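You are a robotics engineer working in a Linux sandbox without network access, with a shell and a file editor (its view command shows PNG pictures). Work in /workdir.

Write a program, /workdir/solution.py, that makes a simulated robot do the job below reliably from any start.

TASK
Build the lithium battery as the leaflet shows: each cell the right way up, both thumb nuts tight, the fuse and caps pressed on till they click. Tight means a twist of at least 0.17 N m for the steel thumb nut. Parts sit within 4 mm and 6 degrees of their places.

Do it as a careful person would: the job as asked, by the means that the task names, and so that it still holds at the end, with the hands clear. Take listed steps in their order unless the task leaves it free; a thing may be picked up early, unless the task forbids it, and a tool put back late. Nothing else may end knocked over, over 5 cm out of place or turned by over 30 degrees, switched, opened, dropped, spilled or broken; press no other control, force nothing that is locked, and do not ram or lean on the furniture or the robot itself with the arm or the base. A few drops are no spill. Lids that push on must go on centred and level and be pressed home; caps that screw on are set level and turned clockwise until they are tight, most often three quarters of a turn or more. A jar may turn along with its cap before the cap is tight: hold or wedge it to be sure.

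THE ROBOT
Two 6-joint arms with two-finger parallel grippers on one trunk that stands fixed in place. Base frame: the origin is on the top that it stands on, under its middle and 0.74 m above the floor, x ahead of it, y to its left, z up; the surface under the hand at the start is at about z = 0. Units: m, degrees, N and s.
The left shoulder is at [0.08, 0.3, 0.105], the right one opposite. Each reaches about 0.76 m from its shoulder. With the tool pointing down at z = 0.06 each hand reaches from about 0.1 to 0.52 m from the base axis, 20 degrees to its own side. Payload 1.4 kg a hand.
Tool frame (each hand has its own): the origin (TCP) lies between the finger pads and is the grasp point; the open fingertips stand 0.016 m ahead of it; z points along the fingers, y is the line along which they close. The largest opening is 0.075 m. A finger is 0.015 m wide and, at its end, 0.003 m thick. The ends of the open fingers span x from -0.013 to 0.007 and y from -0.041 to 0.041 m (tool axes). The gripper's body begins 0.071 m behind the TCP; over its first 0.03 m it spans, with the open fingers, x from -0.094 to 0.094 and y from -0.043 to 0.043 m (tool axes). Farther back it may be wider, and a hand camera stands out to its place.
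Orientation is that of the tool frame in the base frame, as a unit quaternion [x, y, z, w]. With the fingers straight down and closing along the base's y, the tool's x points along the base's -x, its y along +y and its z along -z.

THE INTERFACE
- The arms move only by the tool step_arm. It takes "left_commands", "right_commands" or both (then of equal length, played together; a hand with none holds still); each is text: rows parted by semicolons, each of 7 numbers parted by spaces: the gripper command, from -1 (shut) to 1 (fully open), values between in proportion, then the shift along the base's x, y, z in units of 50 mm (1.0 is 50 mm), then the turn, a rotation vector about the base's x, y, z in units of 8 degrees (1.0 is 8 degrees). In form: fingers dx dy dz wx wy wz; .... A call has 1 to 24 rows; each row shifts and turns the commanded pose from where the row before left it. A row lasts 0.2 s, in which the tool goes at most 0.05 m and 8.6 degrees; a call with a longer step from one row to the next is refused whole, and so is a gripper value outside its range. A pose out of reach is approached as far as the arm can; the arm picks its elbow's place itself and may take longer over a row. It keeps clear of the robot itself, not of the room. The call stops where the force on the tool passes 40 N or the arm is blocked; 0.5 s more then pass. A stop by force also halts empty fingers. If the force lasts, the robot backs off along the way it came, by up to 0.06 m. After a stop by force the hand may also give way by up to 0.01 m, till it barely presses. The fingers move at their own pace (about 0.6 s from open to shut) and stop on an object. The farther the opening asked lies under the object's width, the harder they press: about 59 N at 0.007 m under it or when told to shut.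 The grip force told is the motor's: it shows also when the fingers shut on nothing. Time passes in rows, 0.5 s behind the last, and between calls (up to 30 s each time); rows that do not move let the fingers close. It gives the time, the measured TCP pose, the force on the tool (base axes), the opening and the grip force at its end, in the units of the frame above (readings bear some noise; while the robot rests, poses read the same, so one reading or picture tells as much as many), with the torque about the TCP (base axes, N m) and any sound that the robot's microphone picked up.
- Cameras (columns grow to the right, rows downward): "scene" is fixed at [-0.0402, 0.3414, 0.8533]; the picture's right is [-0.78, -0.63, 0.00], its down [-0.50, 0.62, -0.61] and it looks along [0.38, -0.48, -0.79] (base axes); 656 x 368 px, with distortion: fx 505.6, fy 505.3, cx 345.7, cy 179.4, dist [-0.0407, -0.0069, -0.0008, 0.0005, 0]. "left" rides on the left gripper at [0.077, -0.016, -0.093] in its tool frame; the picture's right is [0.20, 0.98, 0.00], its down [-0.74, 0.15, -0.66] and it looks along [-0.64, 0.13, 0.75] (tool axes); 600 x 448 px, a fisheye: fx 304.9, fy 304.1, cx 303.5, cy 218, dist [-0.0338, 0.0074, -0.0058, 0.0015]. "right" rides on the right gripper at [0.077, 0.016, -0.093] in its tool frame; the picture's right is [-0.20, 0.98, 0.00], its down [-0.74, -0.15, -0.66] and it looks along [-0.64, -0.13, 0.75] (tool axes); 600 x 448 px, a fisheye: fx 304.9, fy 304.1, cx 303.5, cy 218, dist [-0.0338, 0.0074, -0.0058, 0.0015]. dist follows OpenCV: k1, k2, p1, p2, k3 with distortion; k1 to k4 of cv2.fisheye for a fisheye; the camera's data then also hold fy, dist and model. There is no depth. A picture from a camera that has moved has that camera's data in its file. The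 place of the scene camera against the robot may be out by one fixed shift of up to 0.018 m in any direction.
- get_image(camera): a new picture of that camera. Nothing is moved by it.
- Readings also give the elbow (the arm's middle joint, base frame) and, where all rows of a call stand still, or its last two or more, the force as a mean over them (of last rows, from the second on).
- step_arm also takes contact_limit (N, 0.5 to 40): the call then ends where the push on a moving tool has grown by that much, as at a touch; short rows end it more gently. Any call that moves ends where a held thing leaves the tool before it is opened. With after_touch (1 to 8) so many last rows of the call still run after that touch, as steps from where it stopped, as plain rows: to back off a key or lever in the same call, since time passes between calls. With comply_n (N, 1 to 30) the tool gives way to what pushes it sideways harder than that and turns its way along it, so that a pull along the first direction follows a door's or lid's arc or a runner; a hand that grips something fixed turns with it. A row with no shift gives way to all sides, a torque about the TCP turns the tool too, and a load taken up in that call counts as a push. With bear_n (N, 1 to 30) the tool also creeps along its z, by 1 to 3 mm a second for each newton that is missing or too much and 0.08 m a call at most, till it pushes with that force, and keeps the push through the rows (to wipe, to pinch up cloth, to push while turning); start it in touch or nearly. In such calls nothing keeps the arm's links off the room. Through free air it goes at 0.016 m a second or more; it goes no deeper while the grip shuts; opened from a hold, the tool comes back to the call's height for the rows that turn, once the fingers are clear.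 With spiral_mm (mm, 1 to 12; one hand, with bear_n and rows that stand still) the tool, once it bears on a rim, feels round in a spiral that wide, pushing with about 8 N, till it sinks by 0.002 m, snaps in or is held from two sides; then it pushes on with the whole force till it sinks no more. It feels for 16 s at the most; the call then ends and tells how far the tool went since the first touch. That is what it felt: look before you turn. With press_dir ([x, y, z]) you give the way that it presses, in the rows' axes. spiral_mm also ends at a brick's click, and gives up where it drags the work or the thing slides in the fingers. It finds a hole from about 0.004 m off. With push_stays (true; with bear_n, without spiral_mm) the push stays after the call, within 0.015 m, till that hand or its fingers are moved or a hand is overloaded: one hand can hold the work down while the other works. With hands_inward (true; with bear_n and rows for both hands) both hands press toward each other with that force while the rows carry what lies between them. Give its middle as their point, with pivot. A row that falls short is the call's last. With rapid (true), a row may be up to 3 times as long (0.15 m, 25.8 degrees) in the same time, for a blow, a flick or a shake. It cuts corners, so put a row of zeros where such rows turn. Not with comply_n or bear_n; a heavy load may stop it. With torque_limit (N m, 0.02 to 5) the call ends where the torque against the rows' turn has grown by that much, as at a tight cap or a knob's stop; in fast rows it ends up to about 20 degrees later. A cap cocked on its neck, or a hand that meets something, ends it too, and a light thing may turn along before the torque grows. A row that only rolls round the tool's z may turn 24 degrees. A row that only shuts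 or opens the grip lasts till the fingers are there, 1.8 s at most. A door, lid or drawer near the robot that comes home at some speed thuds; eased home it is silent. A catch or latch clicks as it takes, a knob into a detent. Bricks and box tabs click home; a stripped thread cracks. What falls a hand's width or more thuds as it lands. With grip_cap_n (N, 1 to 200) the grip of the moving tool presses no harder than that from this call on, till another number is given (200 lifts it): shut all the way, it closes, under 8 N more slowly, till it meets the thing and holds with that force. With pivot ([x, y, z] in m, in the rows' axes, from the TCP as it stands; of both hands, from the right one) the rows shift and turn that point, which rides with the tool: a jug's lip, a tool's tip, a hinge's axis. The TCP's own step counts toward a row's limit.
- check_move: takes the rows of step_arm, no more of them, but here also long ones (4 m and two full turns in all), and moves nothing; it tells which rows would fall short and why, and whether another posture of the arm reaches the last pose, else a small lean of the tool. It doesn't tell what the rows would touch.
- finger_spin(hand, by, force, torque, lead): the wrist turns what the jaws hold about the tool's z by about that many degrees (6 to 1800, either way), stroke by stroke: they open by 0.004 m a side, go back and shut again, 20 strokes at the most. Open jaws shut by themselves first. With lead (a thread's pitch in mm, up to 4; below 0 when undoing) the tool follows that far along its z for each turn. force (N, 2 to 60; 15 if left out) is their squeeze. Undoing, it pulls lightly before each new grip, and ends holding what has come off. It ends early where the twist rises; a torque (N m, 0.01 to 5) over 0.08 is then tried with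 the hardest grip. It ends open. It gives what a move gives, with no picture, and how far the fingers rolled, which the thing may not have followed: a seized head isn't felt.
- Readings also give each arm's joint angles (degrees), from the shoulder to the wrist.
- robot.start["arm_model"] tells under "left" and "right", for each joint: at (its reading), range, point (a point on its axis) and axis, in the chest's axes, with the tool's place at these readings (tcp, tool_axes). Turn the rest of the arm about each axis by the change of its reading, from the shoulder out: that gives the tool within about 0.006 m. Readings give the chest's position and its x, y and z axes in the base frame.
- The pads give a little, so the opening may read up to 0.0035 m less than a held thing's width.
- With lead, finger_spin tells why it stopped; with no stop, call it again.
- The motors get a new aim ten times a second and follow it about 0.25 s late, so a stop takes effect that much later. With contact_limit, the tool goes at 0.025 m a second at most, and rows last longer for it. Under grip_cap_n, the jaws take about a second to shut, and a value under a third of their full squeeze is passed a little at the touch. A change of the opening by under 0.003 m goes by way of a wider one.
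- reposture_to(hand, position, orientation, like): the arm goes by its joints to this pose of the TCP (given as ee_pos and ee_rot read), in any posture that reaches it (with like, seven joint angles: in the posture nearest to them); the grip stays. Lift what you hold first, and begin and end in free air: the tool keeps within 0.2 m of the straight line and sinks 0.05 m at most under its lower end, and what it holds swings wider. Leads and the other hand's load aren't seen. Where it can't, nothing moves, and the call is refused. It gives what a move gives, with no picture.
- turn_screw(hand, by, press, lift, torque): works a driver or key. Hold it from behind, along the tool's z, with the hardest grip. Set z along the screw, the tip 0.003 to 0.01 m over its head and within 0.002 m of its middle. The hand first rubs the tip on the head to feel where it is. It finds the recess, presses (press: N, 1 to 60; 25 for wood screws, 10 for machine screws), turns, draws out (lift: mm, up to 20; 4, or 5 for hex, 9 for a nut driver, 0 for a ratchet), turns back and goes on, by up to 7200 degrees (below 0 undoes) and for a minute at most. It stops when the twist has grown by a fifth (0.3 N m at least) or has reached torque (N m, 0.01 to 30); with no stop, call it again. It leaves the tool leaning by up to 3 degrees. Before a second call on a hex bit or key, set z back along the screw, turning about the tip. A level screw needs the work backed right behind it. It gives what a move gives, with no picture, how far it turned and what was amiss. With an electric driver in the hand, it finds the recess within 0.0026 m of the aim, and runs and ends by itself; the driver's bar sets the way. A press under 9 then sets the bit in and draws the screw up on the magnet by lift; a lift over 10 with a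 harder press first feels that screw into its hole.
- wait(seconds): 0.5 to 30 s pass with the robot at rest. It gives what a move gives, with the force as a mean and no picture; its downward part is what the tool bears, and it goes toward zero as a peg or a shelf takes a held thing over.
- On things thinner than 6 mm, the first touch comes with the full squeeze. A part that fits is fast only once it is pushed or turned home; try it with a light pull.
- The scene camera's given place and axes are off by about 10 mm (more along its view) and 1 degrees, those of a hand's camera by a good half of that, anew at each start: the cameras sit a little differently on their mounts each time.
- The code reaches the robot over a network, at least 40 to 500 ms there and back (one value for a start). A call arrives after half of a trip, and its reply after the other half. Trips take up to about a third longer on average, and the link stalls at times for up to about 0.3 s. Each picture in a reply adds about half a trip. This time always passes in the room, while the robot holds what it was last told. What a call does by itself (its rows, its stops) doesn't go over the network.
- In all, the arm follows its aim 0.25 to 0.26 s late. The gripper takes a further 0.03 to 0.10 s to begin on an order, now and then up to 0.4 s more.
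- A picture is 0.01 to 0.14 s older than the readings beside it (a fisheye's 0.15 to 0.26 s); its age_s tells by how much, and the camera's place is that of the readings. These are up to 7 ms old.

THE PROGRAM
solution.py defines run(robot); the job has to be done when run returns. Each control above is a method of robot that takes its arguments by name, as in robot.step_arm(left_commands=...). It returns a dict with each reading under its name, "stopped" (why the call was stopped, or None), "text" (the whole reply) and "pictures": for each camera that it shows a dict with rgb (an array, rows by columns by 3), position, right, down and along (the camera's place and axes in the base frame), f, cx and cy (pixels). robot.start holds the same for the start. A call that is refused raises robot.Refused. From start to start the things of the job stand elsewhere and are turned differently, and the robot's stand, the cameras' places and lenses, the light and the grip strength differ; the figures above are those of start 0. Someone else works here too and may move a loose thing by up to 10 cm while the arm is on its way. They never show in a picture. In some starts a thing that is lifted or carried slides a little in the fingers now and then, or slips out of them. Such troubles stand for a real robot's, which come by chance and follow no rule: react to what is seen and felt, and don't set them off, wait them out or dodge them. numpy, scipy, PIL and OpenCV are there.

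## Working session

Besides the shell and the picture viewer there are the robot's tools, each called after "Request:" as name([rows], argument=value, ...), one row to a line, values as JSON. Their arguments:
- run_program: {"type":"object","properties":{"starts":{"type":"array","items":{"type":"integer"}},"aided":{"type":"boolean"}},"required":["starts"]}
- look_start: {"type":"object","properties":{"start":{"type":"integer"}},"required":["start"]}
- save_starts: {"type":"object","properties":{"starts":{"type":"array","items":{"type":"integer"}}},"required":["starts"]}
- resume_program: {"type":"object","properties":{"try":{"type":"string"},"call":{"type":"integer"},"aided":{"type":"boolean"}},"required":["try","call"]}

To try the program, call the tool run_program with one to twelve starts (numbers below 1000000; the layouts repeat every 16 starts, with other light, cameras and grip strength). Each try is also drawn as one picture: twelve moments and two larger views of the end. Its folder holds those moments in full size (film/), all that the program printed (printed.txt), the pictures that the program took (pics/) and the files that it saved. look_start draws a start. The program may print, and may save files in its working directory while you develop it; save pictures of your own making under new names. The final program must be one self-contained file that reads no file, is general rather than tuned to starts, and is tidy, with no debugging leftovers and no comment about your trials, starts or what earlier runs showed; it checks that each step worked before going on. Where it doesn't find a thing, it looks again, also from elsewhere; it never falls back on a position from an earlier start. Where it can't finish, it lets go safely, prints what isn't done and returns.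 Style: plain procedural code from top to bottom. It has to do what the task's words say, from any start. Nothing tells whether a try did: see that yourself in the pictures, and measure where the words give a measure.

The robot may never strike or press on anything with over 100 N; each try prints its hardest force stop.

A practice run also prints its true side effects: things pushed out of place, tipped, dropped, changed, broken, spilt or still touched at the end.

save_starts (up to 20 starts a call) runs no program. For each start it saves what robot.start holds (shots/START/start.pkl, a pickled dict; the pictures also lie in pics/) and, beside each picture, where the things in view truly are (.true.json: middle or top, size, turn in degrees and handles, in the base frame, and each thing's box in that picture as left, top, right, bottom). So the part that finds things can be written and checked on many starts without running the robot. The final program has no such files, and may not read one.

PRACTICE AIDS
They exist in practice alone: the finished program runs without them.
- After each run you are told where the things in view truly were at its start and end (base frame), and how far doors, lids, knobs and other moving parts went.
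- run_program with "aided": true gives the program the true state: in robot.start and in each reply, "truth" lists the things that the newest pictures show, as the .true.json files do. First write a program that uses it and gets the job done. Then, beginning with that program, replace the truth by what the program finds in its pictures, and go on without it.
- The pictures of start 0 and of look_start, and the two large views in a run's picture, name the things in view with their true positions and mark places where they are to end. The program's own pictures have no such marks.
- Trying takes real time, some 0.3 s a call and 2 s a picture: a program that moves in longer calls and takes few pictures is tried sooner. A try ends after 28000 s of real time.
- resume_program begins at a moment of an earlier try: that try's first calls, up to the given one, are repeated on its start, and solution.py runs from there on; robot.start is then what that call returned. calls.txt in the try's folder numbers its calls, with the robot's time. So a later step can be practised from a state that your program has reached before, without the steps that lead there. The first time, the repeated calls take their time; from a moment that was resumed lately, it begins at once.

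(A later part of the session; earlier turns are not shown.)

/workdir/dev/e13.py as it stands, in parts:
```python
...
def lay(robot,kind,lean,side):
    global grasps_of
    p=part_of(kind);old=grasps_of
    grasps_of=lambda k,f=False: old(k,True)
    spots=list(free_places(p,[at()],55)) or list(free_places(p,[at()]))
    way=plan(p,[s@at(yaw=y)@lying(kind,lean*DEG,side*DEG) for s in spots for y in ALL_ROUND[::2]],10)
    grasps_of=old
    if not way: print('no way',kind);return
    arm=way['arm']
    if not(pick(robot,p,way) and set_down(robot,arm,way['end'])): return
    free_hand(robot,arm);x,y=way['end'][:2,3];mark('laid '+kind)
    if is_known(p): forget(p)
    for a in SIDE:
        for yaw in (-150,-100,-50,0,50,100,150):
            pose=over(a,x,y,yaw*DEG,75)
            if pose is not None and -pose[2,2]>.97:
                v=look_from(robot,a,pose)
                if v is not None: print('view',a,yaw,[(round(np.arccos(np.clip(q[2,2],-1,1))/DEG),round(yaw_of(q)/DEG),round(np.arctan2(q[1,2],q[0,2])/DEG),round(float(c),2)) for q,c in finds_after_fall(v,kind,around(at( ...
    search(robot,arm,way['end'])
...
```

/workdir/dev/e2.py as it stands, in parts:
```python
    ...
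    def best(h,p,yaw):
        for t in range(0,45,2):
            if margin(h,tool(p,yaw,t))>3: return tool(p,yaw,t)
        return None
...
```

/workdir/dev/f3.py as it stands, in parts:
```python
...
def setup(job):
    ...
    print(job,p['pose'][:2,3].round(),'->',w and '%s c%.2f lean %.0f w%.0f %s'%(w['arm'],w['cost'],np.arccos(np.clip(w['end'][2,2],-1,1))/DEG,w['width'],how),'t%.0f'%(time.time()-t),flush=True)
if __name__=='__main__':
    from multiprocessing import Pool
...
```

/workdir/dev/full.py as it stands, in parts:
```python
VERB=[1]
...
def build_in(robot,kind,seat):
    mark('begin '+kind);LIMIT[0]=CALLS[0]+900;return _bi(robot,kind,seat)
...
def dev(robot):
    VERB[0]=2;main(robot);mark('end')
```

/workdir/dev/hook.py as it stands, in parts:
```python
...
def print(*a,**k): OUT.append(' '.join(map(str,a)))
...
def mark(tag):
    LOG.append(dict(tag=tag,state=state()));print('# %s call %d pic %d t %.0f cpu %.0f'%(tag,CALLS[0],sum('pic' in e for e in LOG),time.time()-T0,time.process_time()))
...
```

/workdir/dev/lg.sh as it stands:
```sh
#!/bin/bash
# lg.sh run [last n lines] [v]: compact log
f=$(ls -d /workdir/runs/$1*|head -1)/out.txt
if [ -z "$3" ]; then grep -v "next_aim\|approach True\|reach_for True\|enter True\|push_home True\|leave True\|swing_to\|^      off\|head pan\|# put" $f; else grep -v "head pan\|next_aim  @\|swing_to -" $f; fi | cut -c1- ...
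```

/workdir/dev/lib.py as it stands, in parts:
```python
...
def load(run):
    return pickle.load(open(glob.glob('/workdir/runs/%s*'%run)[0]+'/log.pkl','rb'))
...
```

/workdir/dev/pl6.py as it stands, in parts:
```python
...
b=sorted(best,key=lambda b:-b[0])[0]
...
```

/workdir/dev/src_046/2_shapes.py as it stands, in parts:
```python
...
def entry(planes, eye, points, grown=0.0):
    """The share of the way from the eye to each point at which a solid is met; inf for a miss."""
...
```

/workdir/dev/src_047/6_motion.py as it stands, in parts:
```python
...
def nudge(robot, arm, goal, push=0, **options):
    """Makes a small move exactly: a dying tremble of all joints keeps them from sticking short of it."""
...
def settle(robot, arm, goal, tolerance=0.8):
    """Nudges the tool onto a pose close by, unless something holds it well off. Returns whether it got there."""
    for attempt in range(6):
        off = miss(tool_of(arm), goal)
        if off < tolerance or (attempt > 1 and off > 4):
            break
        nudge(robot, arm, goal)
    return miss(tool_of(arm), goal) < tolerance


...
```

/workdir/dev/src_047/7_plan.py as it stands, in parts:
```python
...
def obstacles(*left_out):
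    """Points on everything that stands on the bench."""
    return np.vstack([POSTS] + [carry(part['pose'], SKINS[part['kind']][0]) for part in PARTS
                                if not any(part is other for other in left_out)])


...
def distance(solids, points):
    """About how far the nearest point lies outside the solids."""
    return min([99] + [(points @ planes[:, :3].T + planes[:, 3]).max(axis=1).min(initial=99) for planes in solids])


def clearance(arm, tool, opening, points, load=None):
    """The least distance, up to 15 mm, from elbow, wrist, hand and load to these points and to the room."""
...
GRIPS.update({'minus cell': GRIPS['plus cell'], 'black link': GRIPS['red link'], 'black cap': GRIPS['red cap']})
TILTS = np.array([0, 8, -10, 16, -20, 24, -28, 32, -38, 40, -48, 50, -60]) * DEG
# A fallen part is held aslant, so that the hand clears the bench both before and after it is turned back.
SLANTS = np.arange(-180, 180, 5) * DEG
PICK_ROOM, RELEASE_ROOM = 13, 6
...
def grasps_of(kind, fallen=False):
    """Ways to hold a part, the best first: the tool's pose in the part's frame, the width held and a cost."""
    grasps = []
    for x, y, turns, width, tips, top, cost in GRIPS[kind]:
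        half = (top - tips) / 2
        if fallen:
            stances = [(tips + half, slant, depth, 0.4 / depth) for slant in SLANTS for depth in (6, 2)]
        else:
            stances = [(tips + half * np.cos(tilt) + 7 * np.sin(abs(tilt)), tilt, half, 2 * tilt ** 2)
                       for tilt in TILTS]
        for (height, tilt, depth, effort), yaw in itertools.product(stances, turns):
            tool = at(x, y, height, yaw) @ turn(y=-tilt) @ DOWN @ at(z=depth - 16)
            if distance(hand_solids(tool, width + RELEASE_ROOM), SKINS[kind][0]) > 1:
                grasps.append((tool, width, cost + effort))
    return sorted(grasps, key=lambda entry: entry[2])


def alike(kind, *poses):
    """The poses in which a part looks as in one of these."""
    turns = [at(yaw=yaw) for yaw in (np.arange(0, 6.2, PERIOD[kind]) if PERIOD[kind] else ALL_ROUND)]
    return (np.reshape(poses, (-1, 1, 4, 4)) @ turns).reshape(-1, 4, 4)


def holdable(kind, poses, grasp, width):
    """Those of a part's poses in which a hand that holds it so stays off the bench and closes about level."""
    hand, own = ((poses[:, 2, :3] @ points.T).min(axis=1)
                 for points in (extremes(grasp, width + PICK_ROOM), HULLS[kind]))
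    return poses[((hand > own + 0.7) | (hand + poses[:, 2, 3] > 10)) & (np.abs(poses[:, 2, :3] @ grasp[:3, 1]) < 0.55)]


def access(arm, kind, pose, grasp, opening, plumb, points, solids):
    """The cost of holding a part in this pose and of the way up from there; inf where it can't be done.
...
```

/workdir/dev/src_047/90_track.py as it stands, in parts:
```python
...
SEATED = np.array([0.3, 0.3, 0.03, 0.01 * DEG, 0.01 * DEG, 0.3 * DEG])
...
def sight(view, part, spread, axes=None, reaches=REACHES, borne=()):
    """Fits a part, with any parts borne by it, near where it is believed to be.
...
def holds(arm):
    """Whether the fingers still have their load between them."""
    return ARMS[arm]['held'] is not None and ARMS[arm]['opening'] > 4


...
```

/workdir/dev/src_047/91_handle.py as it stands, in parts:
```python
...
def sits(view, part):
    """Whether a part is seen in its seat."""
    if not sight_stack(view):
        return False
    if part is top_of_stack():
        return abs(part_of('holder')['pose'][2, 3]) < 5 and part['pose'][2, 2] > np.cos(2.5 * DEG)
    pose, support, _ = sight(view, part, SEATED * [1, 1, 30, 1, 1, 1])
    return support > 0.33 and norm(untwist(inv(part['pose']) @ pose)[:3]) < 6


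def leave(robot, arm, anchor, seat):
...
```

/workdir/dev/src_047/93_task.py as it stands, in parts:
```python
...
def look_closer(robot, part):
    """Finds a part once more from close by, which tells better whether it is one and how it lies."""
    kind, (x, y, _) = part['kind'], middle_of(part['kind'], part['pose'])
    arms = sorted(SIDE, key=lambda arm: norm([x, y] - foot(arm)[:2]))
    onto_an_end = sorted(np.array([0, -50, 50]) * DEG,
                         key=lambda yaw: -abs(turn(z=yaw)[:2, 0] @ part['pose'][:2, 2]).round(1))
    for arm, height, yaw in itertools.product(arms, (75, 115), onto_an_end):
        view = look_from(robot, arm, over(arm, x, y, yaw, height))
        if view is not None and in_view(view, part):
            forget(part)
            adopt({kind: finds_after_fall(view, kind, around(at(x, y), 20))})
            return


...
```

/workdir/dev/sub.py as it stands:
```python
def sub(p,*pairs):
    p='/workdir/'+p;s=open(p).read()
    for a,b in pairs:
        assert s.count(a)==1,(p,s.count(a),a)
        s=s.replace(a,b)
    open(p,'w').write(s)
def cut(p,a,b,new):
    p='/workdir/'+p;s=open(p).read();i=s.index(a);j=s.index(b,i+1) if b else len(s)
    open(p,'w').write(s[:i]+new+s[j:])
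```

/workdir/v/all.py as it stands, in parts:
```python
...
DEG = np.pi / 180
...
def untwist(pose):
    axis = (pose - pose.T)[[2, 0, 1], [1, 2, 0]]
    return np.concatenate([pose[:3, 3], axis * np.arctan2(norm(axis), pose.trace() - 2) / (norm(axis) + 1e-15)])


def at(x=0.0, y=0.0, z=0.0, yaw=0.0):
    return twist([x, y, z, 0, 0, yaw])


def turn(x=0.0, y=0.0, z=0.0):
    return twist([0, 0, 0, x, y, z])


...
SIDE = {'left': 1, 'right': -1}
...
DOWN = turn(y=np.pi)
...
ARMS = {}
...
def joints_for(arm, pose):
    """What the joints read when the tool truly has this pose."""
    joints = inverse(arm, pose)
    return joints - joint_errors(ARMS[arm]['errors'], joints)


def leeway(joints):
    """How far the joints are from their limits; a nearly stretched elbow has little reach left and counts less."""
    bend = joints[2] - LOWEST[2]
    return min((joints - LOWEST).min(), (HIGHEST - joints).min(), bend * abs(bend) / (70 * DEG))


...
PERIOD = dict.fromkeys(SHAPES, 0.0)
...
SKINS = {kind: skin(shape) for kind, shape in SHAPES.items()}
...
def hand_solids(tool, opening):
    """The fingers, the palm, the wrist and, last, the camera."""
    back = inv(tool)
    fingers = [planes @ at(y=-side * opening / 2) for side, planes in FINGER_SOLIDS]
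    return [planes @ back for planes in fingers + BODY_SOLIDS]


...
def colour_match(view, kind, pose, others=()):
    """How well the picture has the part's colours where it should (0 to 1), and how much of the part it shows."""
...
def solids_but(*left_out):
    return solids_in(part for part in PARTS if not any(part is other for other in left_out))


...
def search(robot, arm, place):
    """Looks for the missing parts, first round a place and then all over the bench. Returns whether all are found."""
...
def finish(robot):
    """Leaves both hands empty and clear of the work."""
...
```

```bash
cd /workdir; export OMP_NUM_THREADS=1; cp -r src dev/src_047b; python3 - <<'E'
exec(open('dev/sub.py').read())
sub('src/7_plan.py',
("""TILTS = np.array""","""# A part that lies can also be held from its foot to its top, a link by its plate: (y, bottom, top).
END_GRIPS = {'red link': (19, 0, 2.4), 'nut': (0, 0, 17), 'fuse': (0, 0.5, 26), 'red cap': (0, 0.4, 17.9)}
END_GRIPS.update({'black link': END_GRIPS['red link'], 'black cap': END_GRIPS['red cap']})
TILTS = np.array"""),
("""            tool = at(x, y, height, yaw) @ turn(y=-tilt) @ DOWN @ at(z=depth - 16)
            if distance(hand_solids(tool, width + RELEASE_ROOM), SKINS[kind][0]) > 1:
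                grasps.append((tool, width, cost + effort))
    return sorted(grasps, key=lambda entry: entry[2])
""","""            grasps.append((at(x, y, height, yaw) @ turn(y=-tilt) @ DOWN @ at(z=depth - 16), width, cost + effort))
    if fallen and kind in END_GRIPS:
        y, bottom, top = END_GRIPS[kind]
        grasps += [(at(0, y, (bottom + top) / 2) @ turn(x=side) @ turn(y=slant) @ DOWN @ at(z=-13), top - bottom, 0.6)
                   for side in ALONG_X for slant in (SLANTS[::2] if PERIOD[kind] else [0])]
    return [(tool, width, cost) for tool, width, cost in sorted(grasps, key=lambda entry: entry[2])
            if distance(hand_solids(tool, width + RELEASE_ROOM), SKINS[kind][0]) > 1]
"""))
E
cat > dev/f4.py <<'E'
# pick feasibility only, for the failing jobs of a list
exec(open('/workdir/dev/f3.py').read().split("if __name__")[0])
from collections import Counter
def go2(job):
    p=setup(job);kind=p['kind'];pts=obstacles(p);so=solids_but(p);best=[]
    for g,w,cost in grasps_of(kind,True):
      for arm in SIDE:
        for q in holdable(kind,alike(kind,p['pose']),g,w):
            tool=q@g;sl=min(leeway(joints_for(arm,at(z=h)@tool)) for h in (-3,20))/DEG
            if sl<-5: continue
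            room=clearance(arm,tool,w+6,pts)
            a=access(arm,kind,q,g,w+6,20,pts,so) if sl>3 and room>1 else np.inf
            best.append((a<9,round(min(sl-3,room-1),1),arm,w,round(sl,1),round(room,1),round(a,2),tool[:3,2].round(2),tool[:3,0].round(2)))
    print(job,p['pose'][:2,3].round(),'ok',dict(Counter(b[3] for b in best if b[0])),*([] if not best else max(best,key=lambda b:b[:2])[2:]),flush=True)
if __name__=='__main__':
    from multiprocessing import Pool
    J=[eval(l[:l.index(')')+1]) for l in open(sys.argv[1]) if 'None' in l]
    Pool(2).map(go if sys.argv[2:] else go2,J,1)
E
time python3 dev/f4.py v/f3_old.txt; python3 dev/pl6.py 047_start118:508:"black link" 6 | head -6;  python3 dev/pl6.py 045_start100:9999:"red link" 6 | head -6
```

```text
(6, 'red link', 100, 180, -11, -1, 1) [556. 118.] ok {2.4: 2} left 2.4 18.1 6.3 0.83 [ 0.33 -0.4  -0.85] [-0.77  0.41 -0.49]
(0, 'red link', 100, 180, 10, 5, -8) [483. 217.] ok {2.4: 3} left 2.4 27.7 5.5 0.88 [ 0.29  0.25 -0.93] [0.33 0.88 0.34]
(7, 'red link', 100, 0, 3, -9, 10) [517.  70.] ok {2.4: 5} left 2.4 51.9 15 0.76 [ 0.52  0.03 -0.85] [-0.78 -0.38 -0.49]
(8, 'red link', 100, 180, 0, -14, -4) [ 132. -219.] ok {} left 2.4 62.5 0.7 inf [ 0.25 -0.61 -0.75] [-0.04  0.77 -0.63]
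(0, 'black link', 100, 180, 10, 0, 0) [519.  24.] ok {2.4: 10} left 2.4 30.3 15 0.76 [ 0.11 -0.51 -0.85] [ 0.15  0.86 -0.49]
(2, 'black link', 100, 0, 7, -10, -7) [ 459. -388.] ok {2.4: 1} right 2.4 6.2 3.3 1.28 [-0.1   0.37 -0.93] [0.23 0.91 0.34]
(5, 'black link', 100, 180, 3, -13, 12) [ 471. -334.] ok {2.4: 5} right 2.4 23.3 10.6 0.76 [ 0.12  0.51 -0.85] [-0.51 -0.7  -0.49]
(2, 'black link', 100, 0, -4, 6, -6) [ 448. -372.] ok {2.4: 4, 62: 2} right 62 26.7 8.5 0.42 [ 0.09 -0.01 -1.  ] [-0.98  0.17 -0.09]
(6, 'black link', 100, 0, -25, 0, 13) [ 471. -200.] ok {} right 14 24.6 -2.9 inf [ 0.18 -0.24 -0.95] [-0.98 -0.11 -0.16]
(6, 'black link', 100, 180, 19, -14, 2) [ 516. -214.] ok {2.4: 10} right 2.4 34.9 10.7 0.76 [ 0.2   0.14 -0.97] [-0.14 -0.98 -0.17]
(9, 'black link', 100, 180, 15, 5, 2) [ 388. -485.] ok {2.4: 1} right 2.4 28.7 9.0 0.76 [ 0.24  0.3  -0.93] [0.16 0.93 0.34]
(11, 'black link', 100, 180, -32, 0, -24) [ 474. -308.] ok {} right 62 26.6 2.9 inf [ 0.11  0.49 -0.87] [0.2  0.84 0.5 ]
[ 479.85 -241.58   10.88    6.68  -98.05    5.82] [ 0.99 -0.   -0.14] {'wall': array([[  0.  ,   1.  ,   0.  , 508.49]]), 'board': array([[  0.  ,  -1.  ,   0.  , 239.51],
       [  0.  ,   0.  ,   1.  , -80.  ]])}
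Counter({('left', np.False_, np.False_, False): 125, ('right', np.False_, np.False_, False): 82, ('right', np.True_, np.False_, False): 43})
('right', np.float64(34.7), np.float64(0.9), inf, array([ 0.09,  0.36, -0.93]), array([-0.18,  0.92,  0.34]), array([ -2.,  35.,  88.,  49., -23.,  73.]))
('right', np.float64(11.4), np.float64(-2.2), inf, array([ 0.02,  0.65, -0.76]), array([ 0.2 , -0.75, -0.64]), array([   1.,   34.,   87.,   55.,  -43., -107.]))
('right', np.float64(17.7), np.float64(-8.2), inf, array([ 0.05,  0.51, -0.86]), array([ 0.19, -0.85, -0.49]), array([   5.,   30.,   90.,   51.,  -33., -100.]))
[524.94 240.29   5.76 -97.67 -59.23 -82.51] [ 0.99  0.   -0.17] {'wall': array([[  0.  ,   1.  ,   0.  , 445.55]]), 'board': array([[  0.  ,  -1.  ,   0.  , 302.45],
       [  0.  ,   0.  ,   1.  , -80.  ]])}
Counter({('right', np.False_, np.False_, False): 84, ('left', np.False_, np.False_, False): 55, ('right', np.False_, np.True_, False): 38, ('left', np.True_, np.True_, np.True_): 35, ('left', np.True_, np.False_, False): 29, ('left', np.False_, np.True_, False): 3})
('left', np.float64(23.4), 15, np.float64(0.42), array([ 0.2 ,  0.38, -0.9 ]), array([0.42, 0.8 , 0.43]), array([-20.,  41.,  81.,  54., -22.,  95.]))
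('left', np.float64(20.4), 15, np.float64(0.42), array([ 0.12,  0.24, -0.96]), array([0.45, 0.86, 0.27]), array([-17.,  41.,  77.,  58., -12.,  98.]))
('left', np.float64(26.1), 15, np.float64(0.42), array([ 0.2 ,  0.38, -0.9 ]), array([-0.42, -0.8 , -0.43]), array([-10.,  42.,  72.,  58., -21., -74.]))
real	0m6.531s
user	0m12.130s
sys	0m0.105s
```

```bash
cd /workdir; export OMP_NUM_THREADS=1; python3 - <<'E'
exec(open('dev/sub.py').read())
cut('src/7_plan.py',"        grasps += [(at(0, y, (bottom","    return [(tool, width, cost)","""        slants = SLANTS if PERIOD[kind] else [0]
        for side, slant, (depth, cost) in itertools.product(ALONG_X, slants, ((3, 0.6), (-3, 1))):
            tool = at(0, y, (bottom + top) / 2) @ turn(x=side) @ turn(y=slant) @ DOWN @ at(z=depth - 16)
            grasps.append((tool, top - bottom, cost))
""")
E
time python3 dev/f4.py v/f3_old.txt; python3 dev/pl6.py 047_start118:508:"black link" 6 | head -6 | tail -4
```

```text
(6, 'red link', 100, 180, -11, -1, 1) [556. 118.] ok {2.4: 8} left 2.4 18.1 6.3 0.83 [ 0.33 -0.4  -0.85] [-0.77  0.41 -0.49]
(0, 'red link', 100, 180, 10, 5, -8) [483. 217.] ok {2.4: 14} left 2.4 32.2 11.9 0.76 [ 0.34  0.4  -0.85] [0.27 0.83 0.49]
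(7, 'red link', 100, 0, 3, -9, 10) [517.  70.] ok {2.4: 23} left 2.4 57.7 15 0.76 [ 0.59  0.06 -0.81] [-0.73 -0.38 -0.56]
(8, 'red link', 100, 180, 0, -14, -4) [ 132. -219.] ok {} left 2.4 62.4 4.7 inf [ 0.25 -0.61 -0.75] [-0.04  0.77 -0.63]
(2, 'black link', 100, 0, 7, -10, -7) [ 459. -388.] ok {2.4: 6} right 2.4 5.5 5.3 1.09 [-0.08  0.44 -0.89] [0.24 0.88 0.42]
(0, 'black link', 100, 180, 10, 0, 0) [519.  24.] ok {2.4: 42} right 2.4 21.1 15 0.76 [ 0.18  0.56 -0.81] [ 0.04 -0.82 -0.56]
(2, 'black link', 100, 0, -4, 6, -6) [ 448. -372.] ok {2.4: 20, 62: 2} right 62 26.7 8.5 0.42 [ 0.09 -0.01 -1.  ] [-0.98  0.17 -0.09]
(5, 'black link', 100, 180, 3, -13, 12) [ 471. -334.] ok {2.4: 19} right 2.4 19.6 12.6 0.76 [ 0.08  0.44 -0.89] [-0.52 -0.74 -0.42]
(6, 'black link', 100, 0, -25, 0, 13) [ 471. -200.] ok {} right 14 24.6 -2.9 inf [ 0.18 -0.24 -0.95] [-0.98 -0.11 -0.16]
(6, 'black link', 100, 180, 19, -14, 2) [ 516. -214.] ok {2.4: 43} right 2.4 30.3 12.6 0.76 [ 0.19  0.06 -0.98] [-0.15 -0.98 -0.09]
(9, 'black link', 100, 180, 15, 5, 2) [ 388. -485.] ok {2.4: 8} right 2.4 27.4 13.0 0.76 [ 0.24  0.3  -0.93] [0.16 0.93 0.34]
(11, 'black link', 100, 180, -32, 0, -24) [ 474. -308.] ok {} right 62 26.6 2.9 inf [ 0.11  0.49 -0.87] [0.2  0.84 0.5 ]
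Counter({('left', np.False_, np.False_, False): 168, ('right', np.True_, np.False_, False): 86, ('right', np.False_, np.False_, False): 82, ('left', np.False_, np.True_, False): 7, ('right', np.True_, np.True_, np.True_): 7})
('right', np.float64(32.4), np.float64(7.3), np.float64(0.73), array([ 0.07,  0.44, -0.9 ]), array([-0.18,  0.89,  0.42]), array([ -4.,  36.,  86.,  52., -28.,  70.]))
('right', np.float64(33.6), np.float64(7.3), np.float64(0.9), array([ 0.07,  0.44, -0.9 ]), array([-0.18,  0.89,  0.42]), array([ -4.,  37.,  87.,  51., -28.,  70.]))
('right', np.float64(30.9), np.float64(4.0), np.float64(0.95), array([ 0.05,  0.51, -0.86]), array([-0.19,  0.85,  0.49]), array([ -6.,  39.,  85.,  53., -33.,  67.]))
real	0m8.314s
user	0m15.874s
sys	0m0.074s
```

```bash
cd /workdir; cat dev/mk.py; cat dev/full.py; cat dev/e12.py | head -40
```

```text
# mk.py exp.py [run tag [k]]: solution.py = src + hooks + experiment (+ state at a mark of an earlier run)
import sys,glob,pickle,base64,zlib
src=''.join(open(f).read() for f in sorted(glob.glob('/workdir/src/[0-9]*.py')))
if len(sys.argv)>1:
    src=src.replace('def run(robot)','def main(robot)')+'\n'+open('/workdir/dev/hook.py').read()+'\n'+open(sys.argv[1]).read()
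    if len(sys.argv)>2:
        L=[e for e in pickle.load(open(glob.glob('/workdir/runs/%s*'%sys.argv[2])[0]+'/log.pkl','rb')) if e['tag']==sys.argv[3]]
        s=L[int(sys.argv[4]) if len(sys.argv)>4 else 0]['state'];print('resume at call',s['calls'])
        src+='\nSTATE=%r\n'%base64.b64encode(zlib.compress(pickle.dumps(s)))
open('/workdir/solution.py','w').write(src)
VERB=[1]
def spy(name,level,fmt):
    f=globals()[name]
    def g(*a,**k):
        r=f(*a,**k)
        if VERB[0]>=level: print('  '*level+name,fmt(r,*a,**k),'@%d'%CALLS[0])
        return r
    globals()[name]=g
spy('sight',3,lambda r,v,p,*a,**k:'%s %s s%.2f n%d'%(p['kind'],show(inv(p['pose'])@r[0]),r[1],r[2]))
spy('height_over',2,lambda r,p,A,s:'%.1f %s'%(r,show(inv(A['pose']@s)@p['pose'])));spy('sight_stack',3,lambda r,*a:'%s %s'%(r,show(part_of('holder')['pose'])));spy('glance',1,lambda r,*a:r)
spy('pick',1,lambda r,robot,p,w:'%s %s %s c%.2f tilt%.0f w%.1f %s'%(r,p['kind'],w['arm'],w['cost'],np.arcsin(w['grasp'][2,0])/DEG,ARMS[w['arm']]['opening'],show(p['in hand']@w['grasp']) if r else ''))
for n in('approach','enter','push_home','leave','set_down'): spy(n,1,lambda r,*a:r)
spy('gauge',1,lambda r,robot,arm,g:'%s %s'%(r,show(ARMS[arm]['held']['in hand'])[:3]))
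spy('next_aim',2,lambda r,m,c,e:r if m else '')
for n in('search','free_hand','reach_for','tighten'): spy(n,1,lambda r,*a:r)
spy('run_nut',1,lambda r,robot,n,s,a:'%s %s %.1f range %.0f'%(r,s['arm'],a/TURN,(s['last']-s['first'])/DEG))
spy('survey',1,lambda r,*a:'%s %s'%(r,[(p['kind'],*p['pose'][:2,3].round().astype(int).tolist()) for p in PARTS]))
_bi=build_in
def build_in(robot,kind,seat):
    mark('begin '+kind);LIMIT[0]=CALLS[0]+900;return _bi(robot,kind,seat)
_fa=fasten
def fasten(*a):
    mark('fasten');LIMIT[0]=CALLS[0]+500;return _fa(*a)
spy('swing_to',2,lambda r,robot,n,s,a,*x,**k:'%.0f->%.0f T%.2f'%(a/DEG,angle_of(n,s)/DEG,r[s['arm']+'_wrist_torque'][2]) if k else '-')
_nu=nudge;_wa=watch
def watch(robot,arm,anchor,insist=False):
    r=_wa(robot,arm,anchor,insist);p=ARMS[arm]['held']
    if not r: print('    watch False holds',holds(arm),'@%d'%CALLS[0])
    elif SEAT: print('      off',show(inv(anchor['pose']@SEAT[0])@p['pose']),'F',np.array(robot.last[arm+'_contact_force']),'@%d'%CALLS[0])
    return r
SEAT=[];_pi=put_in
def put_in(robot,arm,seat):
    SEAT[:]=[seat];mark('put '+ARMS[arm]['held']['kind']);return _pi(robot,arm,seat)
_sl=sight_load
def sight_load(view,fresh=False):
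    p=ARMS[view['arm']]['held'];b=p['in hand'];r=_sl(view,fresh)
    if not fresh and p['in hand'] is not b: print('    SLID',show(inv(b)@p['in hand']),'z%.0f'%p['pose'][2,3],'@%d'%CALLS[0])
    return r
def lie(p): return '%s(%.0f,%.0f lean%.0f)'%(p['kind'],*p['pose'][:2,3],np.arccos(np.clip(p['pose'][2,2],-1,1))/DEG)
_ad=adopt
def adopt(finds):
    r=_ad(finds)
    if r and ROOM and seated(): print('  adopt',*map(lie,r),'@%d'%CALLS[0])
    return r
_fo=forget
def forget(p):
    import sys
    n=sys._getframe(1).f_code.co_name
    if n not in('make_way','look_closer'): print('  forget',lie(p),n,'@%d'%CALLS[0])
    _fo(p)
spy('plan_rescue',1,lambda r,p:'%s %s'%(lie(p),r and '%s c%.2f lean%.0f'%(r['arm'],r['cost'],np.arccos(np.clip(r['end'][2,2],-1,1))/DEG)))
spy('make_way',1,lambda r,*a:r[0] and lie(r[0]));spy('came_out',1,lambda r,*a:r)
def dev(robot):
    VERB[0]=2;main(robot);mark('end')
VERB=[1]
def spy(name,level,fmt):
    f=globals()[name]
    def g(*a,**k):
        r=f(*a,**k)
        if VERB[0]>=level: print('  '*level+name,fmt(r,*a,**k),'@%d'%CALLS[0])
        return r
    globals()[name]=g
spy('sight',3,lambda r,v,p,*a,**k:'%s %s s%.2f n%d'%(p['kind'],show(inv(p['pose'])@r[0]),r[1],r[2]))
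spy('height_over',2,lambda r,p,A,s:'%.1f %s'%(r,show(inv(A['pose']@s)@p['pose'])));spy('sight_stack',3,lambda r,*a:'%s %s'%(r,show(part_of('holder')['pose'])));spy('glance',1,lambda r,*a:r)
spy('pick',1,lambda r,robot,p,w:'%s %s %s c%.2f tilt%.0f w%.1f %s'%(r,p['kind'],w['arm'],w['cost'],np.arcsin(w['grasp'][2,0])/DEG,ARMS[w['arm']]['opening'],show(p['in hand']@w['grasp']) if r else ''))
for n in('approach','enter','push_home','leave','set_down'): spy(n,1,lambda r,*a:r)
spy('gauge',1,lambda r,robot,arm,g:'%s %s'%(r,show(ARMS[arm]['held']['in hand'])[:3]))
spy('next_aim',2,lambda r,m,c:r if m else '')
for n in('search','free_hand','reach_for','tighten'): spy(n,1,lambda r,*a:r)
spy('run_nut',1,lambda r,robot,n,s,a:'%s %s %.1f range %.0f'%(r,s['arm'],a/TURN,(s['last']-s['first'])/DEG))
spy('survey',1,lambda r,*a:'%s %s'%(r,[(p['kind'],*p['pose'][:2,3].round().astype(int).tolist()) for p in PARTS]))
_bi=build_in
def build_in(robot,kind,seat):
    mark('begin '+kind);LIMIT[0]=CALLS[0]+900;return _bi(robot,kind,seat)
_fa=fasten
def fasten(*a):
    mark('fasten');LIMIT[0]=CALLS[0]+500;return _fa(*a)
spy('swing_to',2,lambda r,robot,n,s,a,*x,**k:'%.0f->%.0f T%.2f'%(a/DEG,angle_of(n,s)/DEG,r[s['arm']+'_wrist_torque'][2]) if k else '-')
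_nu=nudge;_wa=watch
def watch(robot,arm,anchor,insist=False):
    r=_wa(robot,arm,anchor,insist);p=ARMS[arm]['held']
    if not r: print('    watch False holds',holds(arm),'@%d'%CALLS[0])
    elif SEAT: print('      off',show(inv(anchor['pose']@SEAT[0])@p['pose']),'F',np.array(robot.last[arm+'_contact_force']),'@%d'%CALLS[0])
    return r
SEAT=[];_pi=put_in
def put_in(robot,arm,seat):
    SEAT[:]=[seat];mark('put '+ARMS[arm]['held']['kind']);return _pi(robot,arm,seat)
_sl=sight_load
def sight_load(view,fresh=False):
    p=ARMS[view['arm']]['held'];b=p['in hand'];r=_sl(view,fresh)
    if not fresh and p['in hand'] is not b: print('    SLID',show(inv(b)@p['in hand']),'z%.0f'%p['pose'][2,3],'@%d'%CALLS[0])
    return r
def lie(p): return '%s(%.0f,%.0f lean%.0f)'%(p['kind'],*p['pose'][:2,3],np.arccos(np.clip(p['pose'][2,2],-1,1))/DEG)
_ad=adopt
```

```bash
cd /workdir; export OMP_NUM_THREADS=1; time python3 dev/f4.py v/f3_old.txt full
```

```text
(6, 'red link', 100, 180, -11, -1, 1) [556. 118.] -> left c1.62 lean 100 w2  t13
(0, 'red link', 100, 180, 10, 5, -8) [483. 217.] -> left c1.53 lean 100 w2  t14
(7, 'red link', 100, 0, 3, -9, 10) [517.  70.] -> right c1.53 lean 100 w2  t14
(0, 'black link', 100, 180, 10, 0, 0) [519.  24.] -> right c1.53 lean 100 w2  t18
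(2, 'black link', 100, 0, 7, -10, -7) [ 459. -388.] -> right c1.85 lean 100 w2  t12
(2, 'black link', 100, 0, -4, 6, -6) [ 448. -372.] -> right c1.64 lean 100 w2  t13
(8, 'red link', 100, 180, 0, -14, -4) [ 132. -219.] -> None t59
(5, 'black link', 100, 180, 3, -13, 12) [ 471. -334.] -> right c1.53 lean 100 w2  t11
(6, 'black link', 100, 180, 19, -14, 2) [ 516. -214.] -> right c1.53 lean 100 w2  t17
(9, 'black link', 100, 180, 15, 5, 2) [ 388. -485.] -> right c1.53 lean 100 w2  t11
(6, 'black link', 100, 0, -25, 0, 13) [ 471. -200.] -> None t47
(11, 'black link', 100, 180, -32, 0, -24) [ 474. -308.] -> None t67
real	2m47.532s
user	4m40.500s
sys	0m12.536s
```

```bash
cd /workdir; export OMP_NUM_THREADS=1; python3 - <<'E'
exec(open('dev/sub.py').read())
sub('src/90_track.py',
('''    """Whether the fingers still have their load between them."""
    return ARMS[arm]['held'] is not None and ARMS[arm]['opening'] > 4
''','''    """Whether the fingers still have their load between them; a plate is too thin for their opening to tell."""
    held = ARMS[arm]['held']
    return held is not None and (ARMS[arm]['opening'] > 4 or held['width'] < 4)
'''))
sub('src/91_handle.py',
('''    pose, support, _ = sight(view, part, SEATED * [1, 1, 30, 1, 1, 1])
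    return support > 0.33 and norm(untwist(inv(part['pose']) @ pose)[:3]) < 6
''','''    pose, support, _ = sight(view, part, SEATED * [1, 1, 30, 1, 1, 1])
    coloured = part['kind'].endswith('cap') and colour_match(view, part['kind'], pose, solids_but(part))[0] > 0.9
    return support > (0.18 if coloured else 0.33) and norm(untwist(inv(part['pose']) @ pose)[:3]) < 6
'''))
sub('src/93_task.py',("itertools.product(arms, (75, 115), onto_an_end)","itertools.product(arms, (75, 115, 160), onto_an_end)"))
sub('src/6_motion.py',
('''    """Nudges the tool onto a pose close by, unless something holds it well off. Returns whether it got there."""
''','''    """Nudges the tool onto a pose close by, unless something holds it off. Returns whether it got there."""
'''),
('''        nudge(robot, arm, goal)
    return miss''','''        if norm(nudge(robot, arm, goal)[arm + '_contact_force']) > 12:
            break
    return miss'''))
E
grep -n "settle(" src/*.py; grep -n "'held'\] = \|'width'" src/*.py | cut -c1-140; cat src/92_nuts.py
```

```text
src/6_motion.py:117:def settle(robot, arm, goal, tolerance=0.8):
src/91_handle.py:43:    return seen and (settle(robot, arm, goal, 1.0) or miss(tool_of(arm), goal) < 2.5)
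src/7_plan.py:234:                best = {'cost': cost + taking + min(places), 'arm': arm, 'grasp': grasp, 'width': width,
src/90_track.py:94:    return held is not None and (ARMS[arm]['opening'] > 4 or held['width'] < 4)
src/91_handle.py:53:    part.update({'in hand': twist(off * [1, 0, 1, 0, 1, 0]) @ inv(grasp), 'width': way['width'], 'home': part['pose']})
src/91_handle.py:54:    if abs(ARMS[arm]['opening'] + 1.2 - way['width']) > 3.5:
src/91_handle.py:59:    ARMS[arm]['held'] = part
src/91_handle.py:68:    ARMS[arm]['held'] = None
src/91_handle.py:167:            room = min(clearance(arm, tool, part['width'], points, (part['kind'], part['in hand'])) for tool in tools)
src/91_handle.py:213:            or clearance(arm, in_seat, part['width'] + RELEASE_ROOM, obstacles(part)) < -1):
src/93_task.py:45:        places = sorted(holdable(kind, alike(kind, part['home'], *free_places(part, rests)), grasp, part['width']),
src/93_task.py:46:                        key=lambda pose: access(arm, kind, pose, grasp, part['width'] + PICK_ROOM, 10, *others))
src/93_task.py:51:        ARMS[arm]['held'] = None


# ---------------------------------------------------------------- turning the thumb nuts
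# Angles here count clockwise, seen from above.

# The light grip (N) slips on the nut before it can do harm. The twists (N m) are as read, with the wrist's friction.
LIGHT_GRIP, HARD_GRIP = 24, 200
SNUG, TIGHT = 0.17, 0.35
CLEAR_OF_NUT, TURN = 34, 2 * np.pi


def nut_pose(nut):
    """A nut halfway down its thread, where the fingers stay while it turns."""
    return level(nut['pose']) @ at(z=-2.5)


def plan_strokes(nut):
    """The arm, the grasp and the first and last angle of the longest stroke about the nut's rod; or None."""
    points, pose, best = obstacles(nut), nut_pose(nut), (20 * DEG, None)
    angles = np.arange(48) * 7.5 * DEG
    for (grasp, _, cost), arm in itertools.product(grasps_of('nut'), SIDE):
        tools = [pose @ at(yaw=-angle) @ grasp for angle in angles]
        free = [min(leeway(joints_for(arm, at(z=z) @ tool)) for z in (0, 6)) > 3 * DEG
                and clearance(arm, tool, CLEAR_OF_NUT, points) > 3 for tool in tools]
        count, first = max((np.argmin(np.append(np.roll(free, -first), False)), first) for first in range(48))
        if angles[count - 1] * (count > 0) - cost > best[0]:
            best = angles[count - 1] - cost, {'arm': arm, 'grasp': grasp, 'first': angles[first],
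                                              'last': angles[first] + angles[count - 1]}
    return best[1]


def on_nut(nut, strokes, angle):
    return nut_pose(nut) @ at(yaw=-angle) @ strokes['grasp']


def angle_of(nut, strokes):
    """The angle at which the tool stands."""
    middle = (strokes['first'] + strokes['last']) / 2
    return middle - yaw_of(tool_of(strokes['arm']) @ inv(on_nut(nut, strokes, middle)))


def swing_to(robot, nut, strokes, angle, step=7.5 * DEG, **options):
    """Turns the tool about the rod."""
    start = angle_of(nut, strokes)
    angles = np.append(np.linspace(start, angle, int(abs(angle - start) / step) + 2)[1:], angle)
    return follow(robot, strokes['arm'],
                  [joints_for(strokes['arm'], on_nut(nut, strokes, angle)) for angle in angles], **options)


def go_to_nut(robot, nut):
    """Puts open fingers round a nut on its rod. Returns the plan of the strokes, or None."""
    strokes = plan_strokes(nut)
    if strokes is None or not take_turn(robot, strokes['arm']):
        return None
    arm, middle = strokes['arm'], (strokes['first'] + strokes['last']) / 2
    ARMS[arm]['told opening'] = CLEAR_OF_NUT + 4
    for height in (30, 0):
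        pose = leaned(arm, at(z=height) @ on_nut(nut, strokes, middle)) if height else on_nut(nut, strokes, middle)
        if pose is None or not travel(robot, arm, pose) or not sight_stack(look(robot, arm)):
            return None
    return strokes


def grip_nut(robot, nut, strokes, angle, force):
    """Opens the fingers, turns them to an angle and shuts them again. Returns whether they hold the nut."""
    arm = strokes['arm']
    if ARMS[arm]['told opening'] < CLEAR_OF_NUT:
        set_fingers(robot, arm, CLEAR_OF_NUT)
    swing_to(robot, nut, strokes, angle)
    set_fingers(robot, arm, 0, grip_cap_n=force)
    return abs(ARMS[arm]['opening'] - 23) < 3


def run_nut(robot, nut, strokes, amount):
    """Runs a nut down by so much or until it is snug, or back if the amount is below zero.

    Returns whether the fingers had the nut in every stroke.
    """
    start, end = (strokes['first'], strokes['last'])[::int(np.sign(amount))]
    while abs(amount) > DEG:
        if not grip_nut(robot, nut, strokes, start, LIGHT_GRIP if amount > 0 else HARD_GRIP):
            return False
        stroke = min(amount, end - start, key=abs)
        reply = swing_to(robot, nut, strokes, start + stroke, touching=True)
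        if amount > 0 and (reply['stopped'] or reply[strokes['arm'] + '_wrist_torque'][2] > SNUG):
            break
        amount -= stroke
    return True


def tighten(robot, nut, strokes):
    """Turns a snug nut on in small steps until the twist is there twice running. Returns whether it is."""
    for _ in range(int(3 * TURN / (strokes['last'] - strokes['first']))):
        if not grip_nut(robot, nut, strokes, strokes['first'], HARD_GRIP):
            return False
        felt = 0
        for angle in np.arange(strokes['first'] + 5 * DEG, strokes['last'], 9 * DEG):
            reply = swing_to(robot, nut, strokes, angle, 3 * DEG, touching=True)
            before, felt = felt, reply[strokes['arm'] + '_wrist_torque'][2]
            if min(before, felt) > TIGHT:
                return True
    return False


def leave_nut(robot, strokes):
    nudge(robot, strokes['arm'], tool_of(strokes['arm']), touching=True)
    set_fingers(robot, strokes['arm'], CLEAR_OF_NUT, grip_cap_n=HARD_GRIP)
    rise(robot, strokes['arm'])


def fasten(robot, first, second):
    """Tightens both nuts. Returns whether both are tight.

    The rods stand outside the cells, so one nut alone would tip the cover like a see-saw. The first nut therefore
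    stops short of the cover, and the second is eased again before the first comes down.
    """
    visits = (first, [4.2], False), (second, [9, -0.55], False), (first, [5], True), (second, [], True)
    for nut, amounts, last in visits:
        strokes = go_to_nut(robot, nut)
        if strokes is None:
            return False
        done = all(run_nut(robot, nut, strokes, amount * TURN) for amount in amounts)
        done = done and (not last or tighten(robot, nut, strokes))
        leave_nut(robot, strokes)
        if not done:
            return False
    return True
```

```bash
cd /workdir; export OMP_NUM_THREADS=1; python3 - <<'E'
import pickle
L=[e for e in pickle.load(open('runs/047_start118/log.pkl','rb')) if e['tag']=='look_from']
print([(i,e['state']['calls']) for i,e in enumerate(L)][-4:])
s=open('dev/full.py').read()
s=s[:s.index('def dev(robot)')]+'''def dev(robot):
    VERB[0]=2;search(robot,'right',at(496,-212));print(build_in(robot,'black link',at(54)));finish(robot);mark('end')
'''
open('dev/e13.py','w').write(s)
E
python3 dev/mk.py dev/e13.py 047_start118 look_from -3
```

```text
[(13, 355), (14, 504), (15, 506), (16, 508)]
resume at call 504
```

Request:
resume_program(try="047_start118", call=504)

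```text
start 118: the program ran to its end; ended at 1475 s after 122 calls; force stops 0; side effects: none; picture: runs/048_start118/film.png
truly, at the start (base frame, m): 
truly, at the end (base frame, m): black cell holder middle [0.392, -0.134, 0.057], turned -84.0 degrees; lithium cell middle [0.365, -0.082, 0.041], turned -131.0 degrees; lithium cell middle [0.375, -0.19, 0.041], turned -141.0 degrees; lithium cell middle [0.371, -0.155, 0.041], turned -122.0 degrees; lithium cell middle [0.408, -0.079, 0.041], turned -110.0 degrees; lithium cell middle [0.368, -0.119, 0.041], turned -134.0 degrees; lithium cell middle [0.413, -0.114, 0.041], turned 42.0 degrees; orange cell frame middle [0.391, -0.135, 0.081], turned -84.0 degrees; wide copper link middle [0.392, -0.134, 0.085], turned 96.0 degrees; red terminal link middle [0.385, -0.082, 0.095], turned -84.0 degrees; black terminal link middle [0.398, -0.189, 0.095], turned -84.0 degrees; grey battery cover middle [0.431, -0.371, 0.016], turned -87.0 degrees; steel thumb nut middle [0.276, 0.023, 0.009], turned -89.0 degrees; steel thumb nut middle [0.222, -0.066, 0.009], turned -78.0 degrees; yellow block fuse middle [0.292, -0.088, 0.013], turned -91.0 degrees; red terminal cap middle [0.297, -0.165, 0.009], turned -57.0 degrees
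True
  free_hand None @623
  free_hand None @624
# end call 626 pic 38 t 1015 cpu 139
```

```bash
cd /workdir; W=170 dev/lg.sh 048_start118 60
```

```text
  adopt black link(481,-242 lean99) @508
  adopt black link(478,-240 lean100) @510
  search True @510
# begin black link call 510 pic 3 t 623 cpu 24
  plan_rescue black link(478,-240 lean100) right c2.05 lean100 @510
  pick True black link right c2.05 tilt-0 w2.0 [-0.5 -0.  -0.4  0.  -0.2 -0. ] @520
  forget black link(196,38 lean100) set_down @530
  set_down True @530
  free_hand None @531
  adopt black link(197,36 lean100) @533
  adopt black link(197,36 lean100) @542
  adopt black link(196,39 lean100) @547
  search True @547
  plan_rescue black link(196,39 lean100) right c1.04 lean20 @547
  pick True black link right c1.04 tilt60 w12.5 [-0.7 -0.  -1.  -0.  -0.2 -0.1] @560
  forget black link(268,-290 lean20) set_down @570
  set_down True @570
  free_hand None @571
  adopt black link(271,-291 lean0) @573
  adopt black link(270,-291 lean0) @575
  search True @575
  STOP@586 stopped in row 12 (right hand): the held thing left the tool; the commanded pose is now the measured one
  pick False black link right c0.88 tilt-8 w0.2  @586
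  forget black link(271,-290 lean0) free_hand @586
  free_hand None @587
  adopt black link(273,-289 lean0) @589
  adopt black link(273,-288 lean0) @591
  search True @591
  pick True black link right c0.94 tilt-8 w12.6 [ 0.2 -0.1 -0.3  0.1  1.5  0.3] @601
  gauge True [  6.3 -11.8  28.5] @607
    height_over 2.2 [-1.3 -1.2  1.6 -1.2  0.4  0. ] @616
    height_over -0.1 [-0.   0.8 -0.1  0.   0.  -0.3] @618
True
  free_hand None @623
  free_hand None @624
# end call 626 pic 38 t 1015 cpu 139
```

```bash
cd /workdir; export OMP_NUM_THREADS=1; python3 - <<'E'
exec(open('dev/sub.py').read())
sub('src/90_track.py',
('''    """Whether the fingers still have their load between them; a plate is too thin for their opening to tell."""
''','''    """Whether the fingers still have their load between them."""
'''),("(ARMS[arm]['opening'] > 4 or held['width'] < 4)","ARMS[arm]['opening'] > min(4, held['width'] / 3)"))
E
python3 - <<'E'
import pickle
print([(e['tag'],e['state']['calls']) for e in pickle.load(open('/workdir/runs/048_start118/log.pkl','rb'))][:24])
E
R=048 CROP=50,550,0,400 python3 dev/multi.py 3 0.4 118:518,520,533,536,542,547
```

```text
[('look_from', 506), ('look_from', 508), ('look_from', 510), ('begin black link', 510), ('reach_for', 512), ('reach_for', 514), ('reach_for', 516), ('pick', 520), ('set_down', 523), ('set_down', 525), ('look_from', 533), ('look_from', 537), ('look_from', 542), ('look_from', 547), ('reach_for', 551), ('reach_for', 553), ('reach_for', 555), ('pick', 560), ('set_down', 563), ('set_down', 565), ('look_from', 573), ('look_from', 575), ('reach_for', 577), ('reach_for', 579)]
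```

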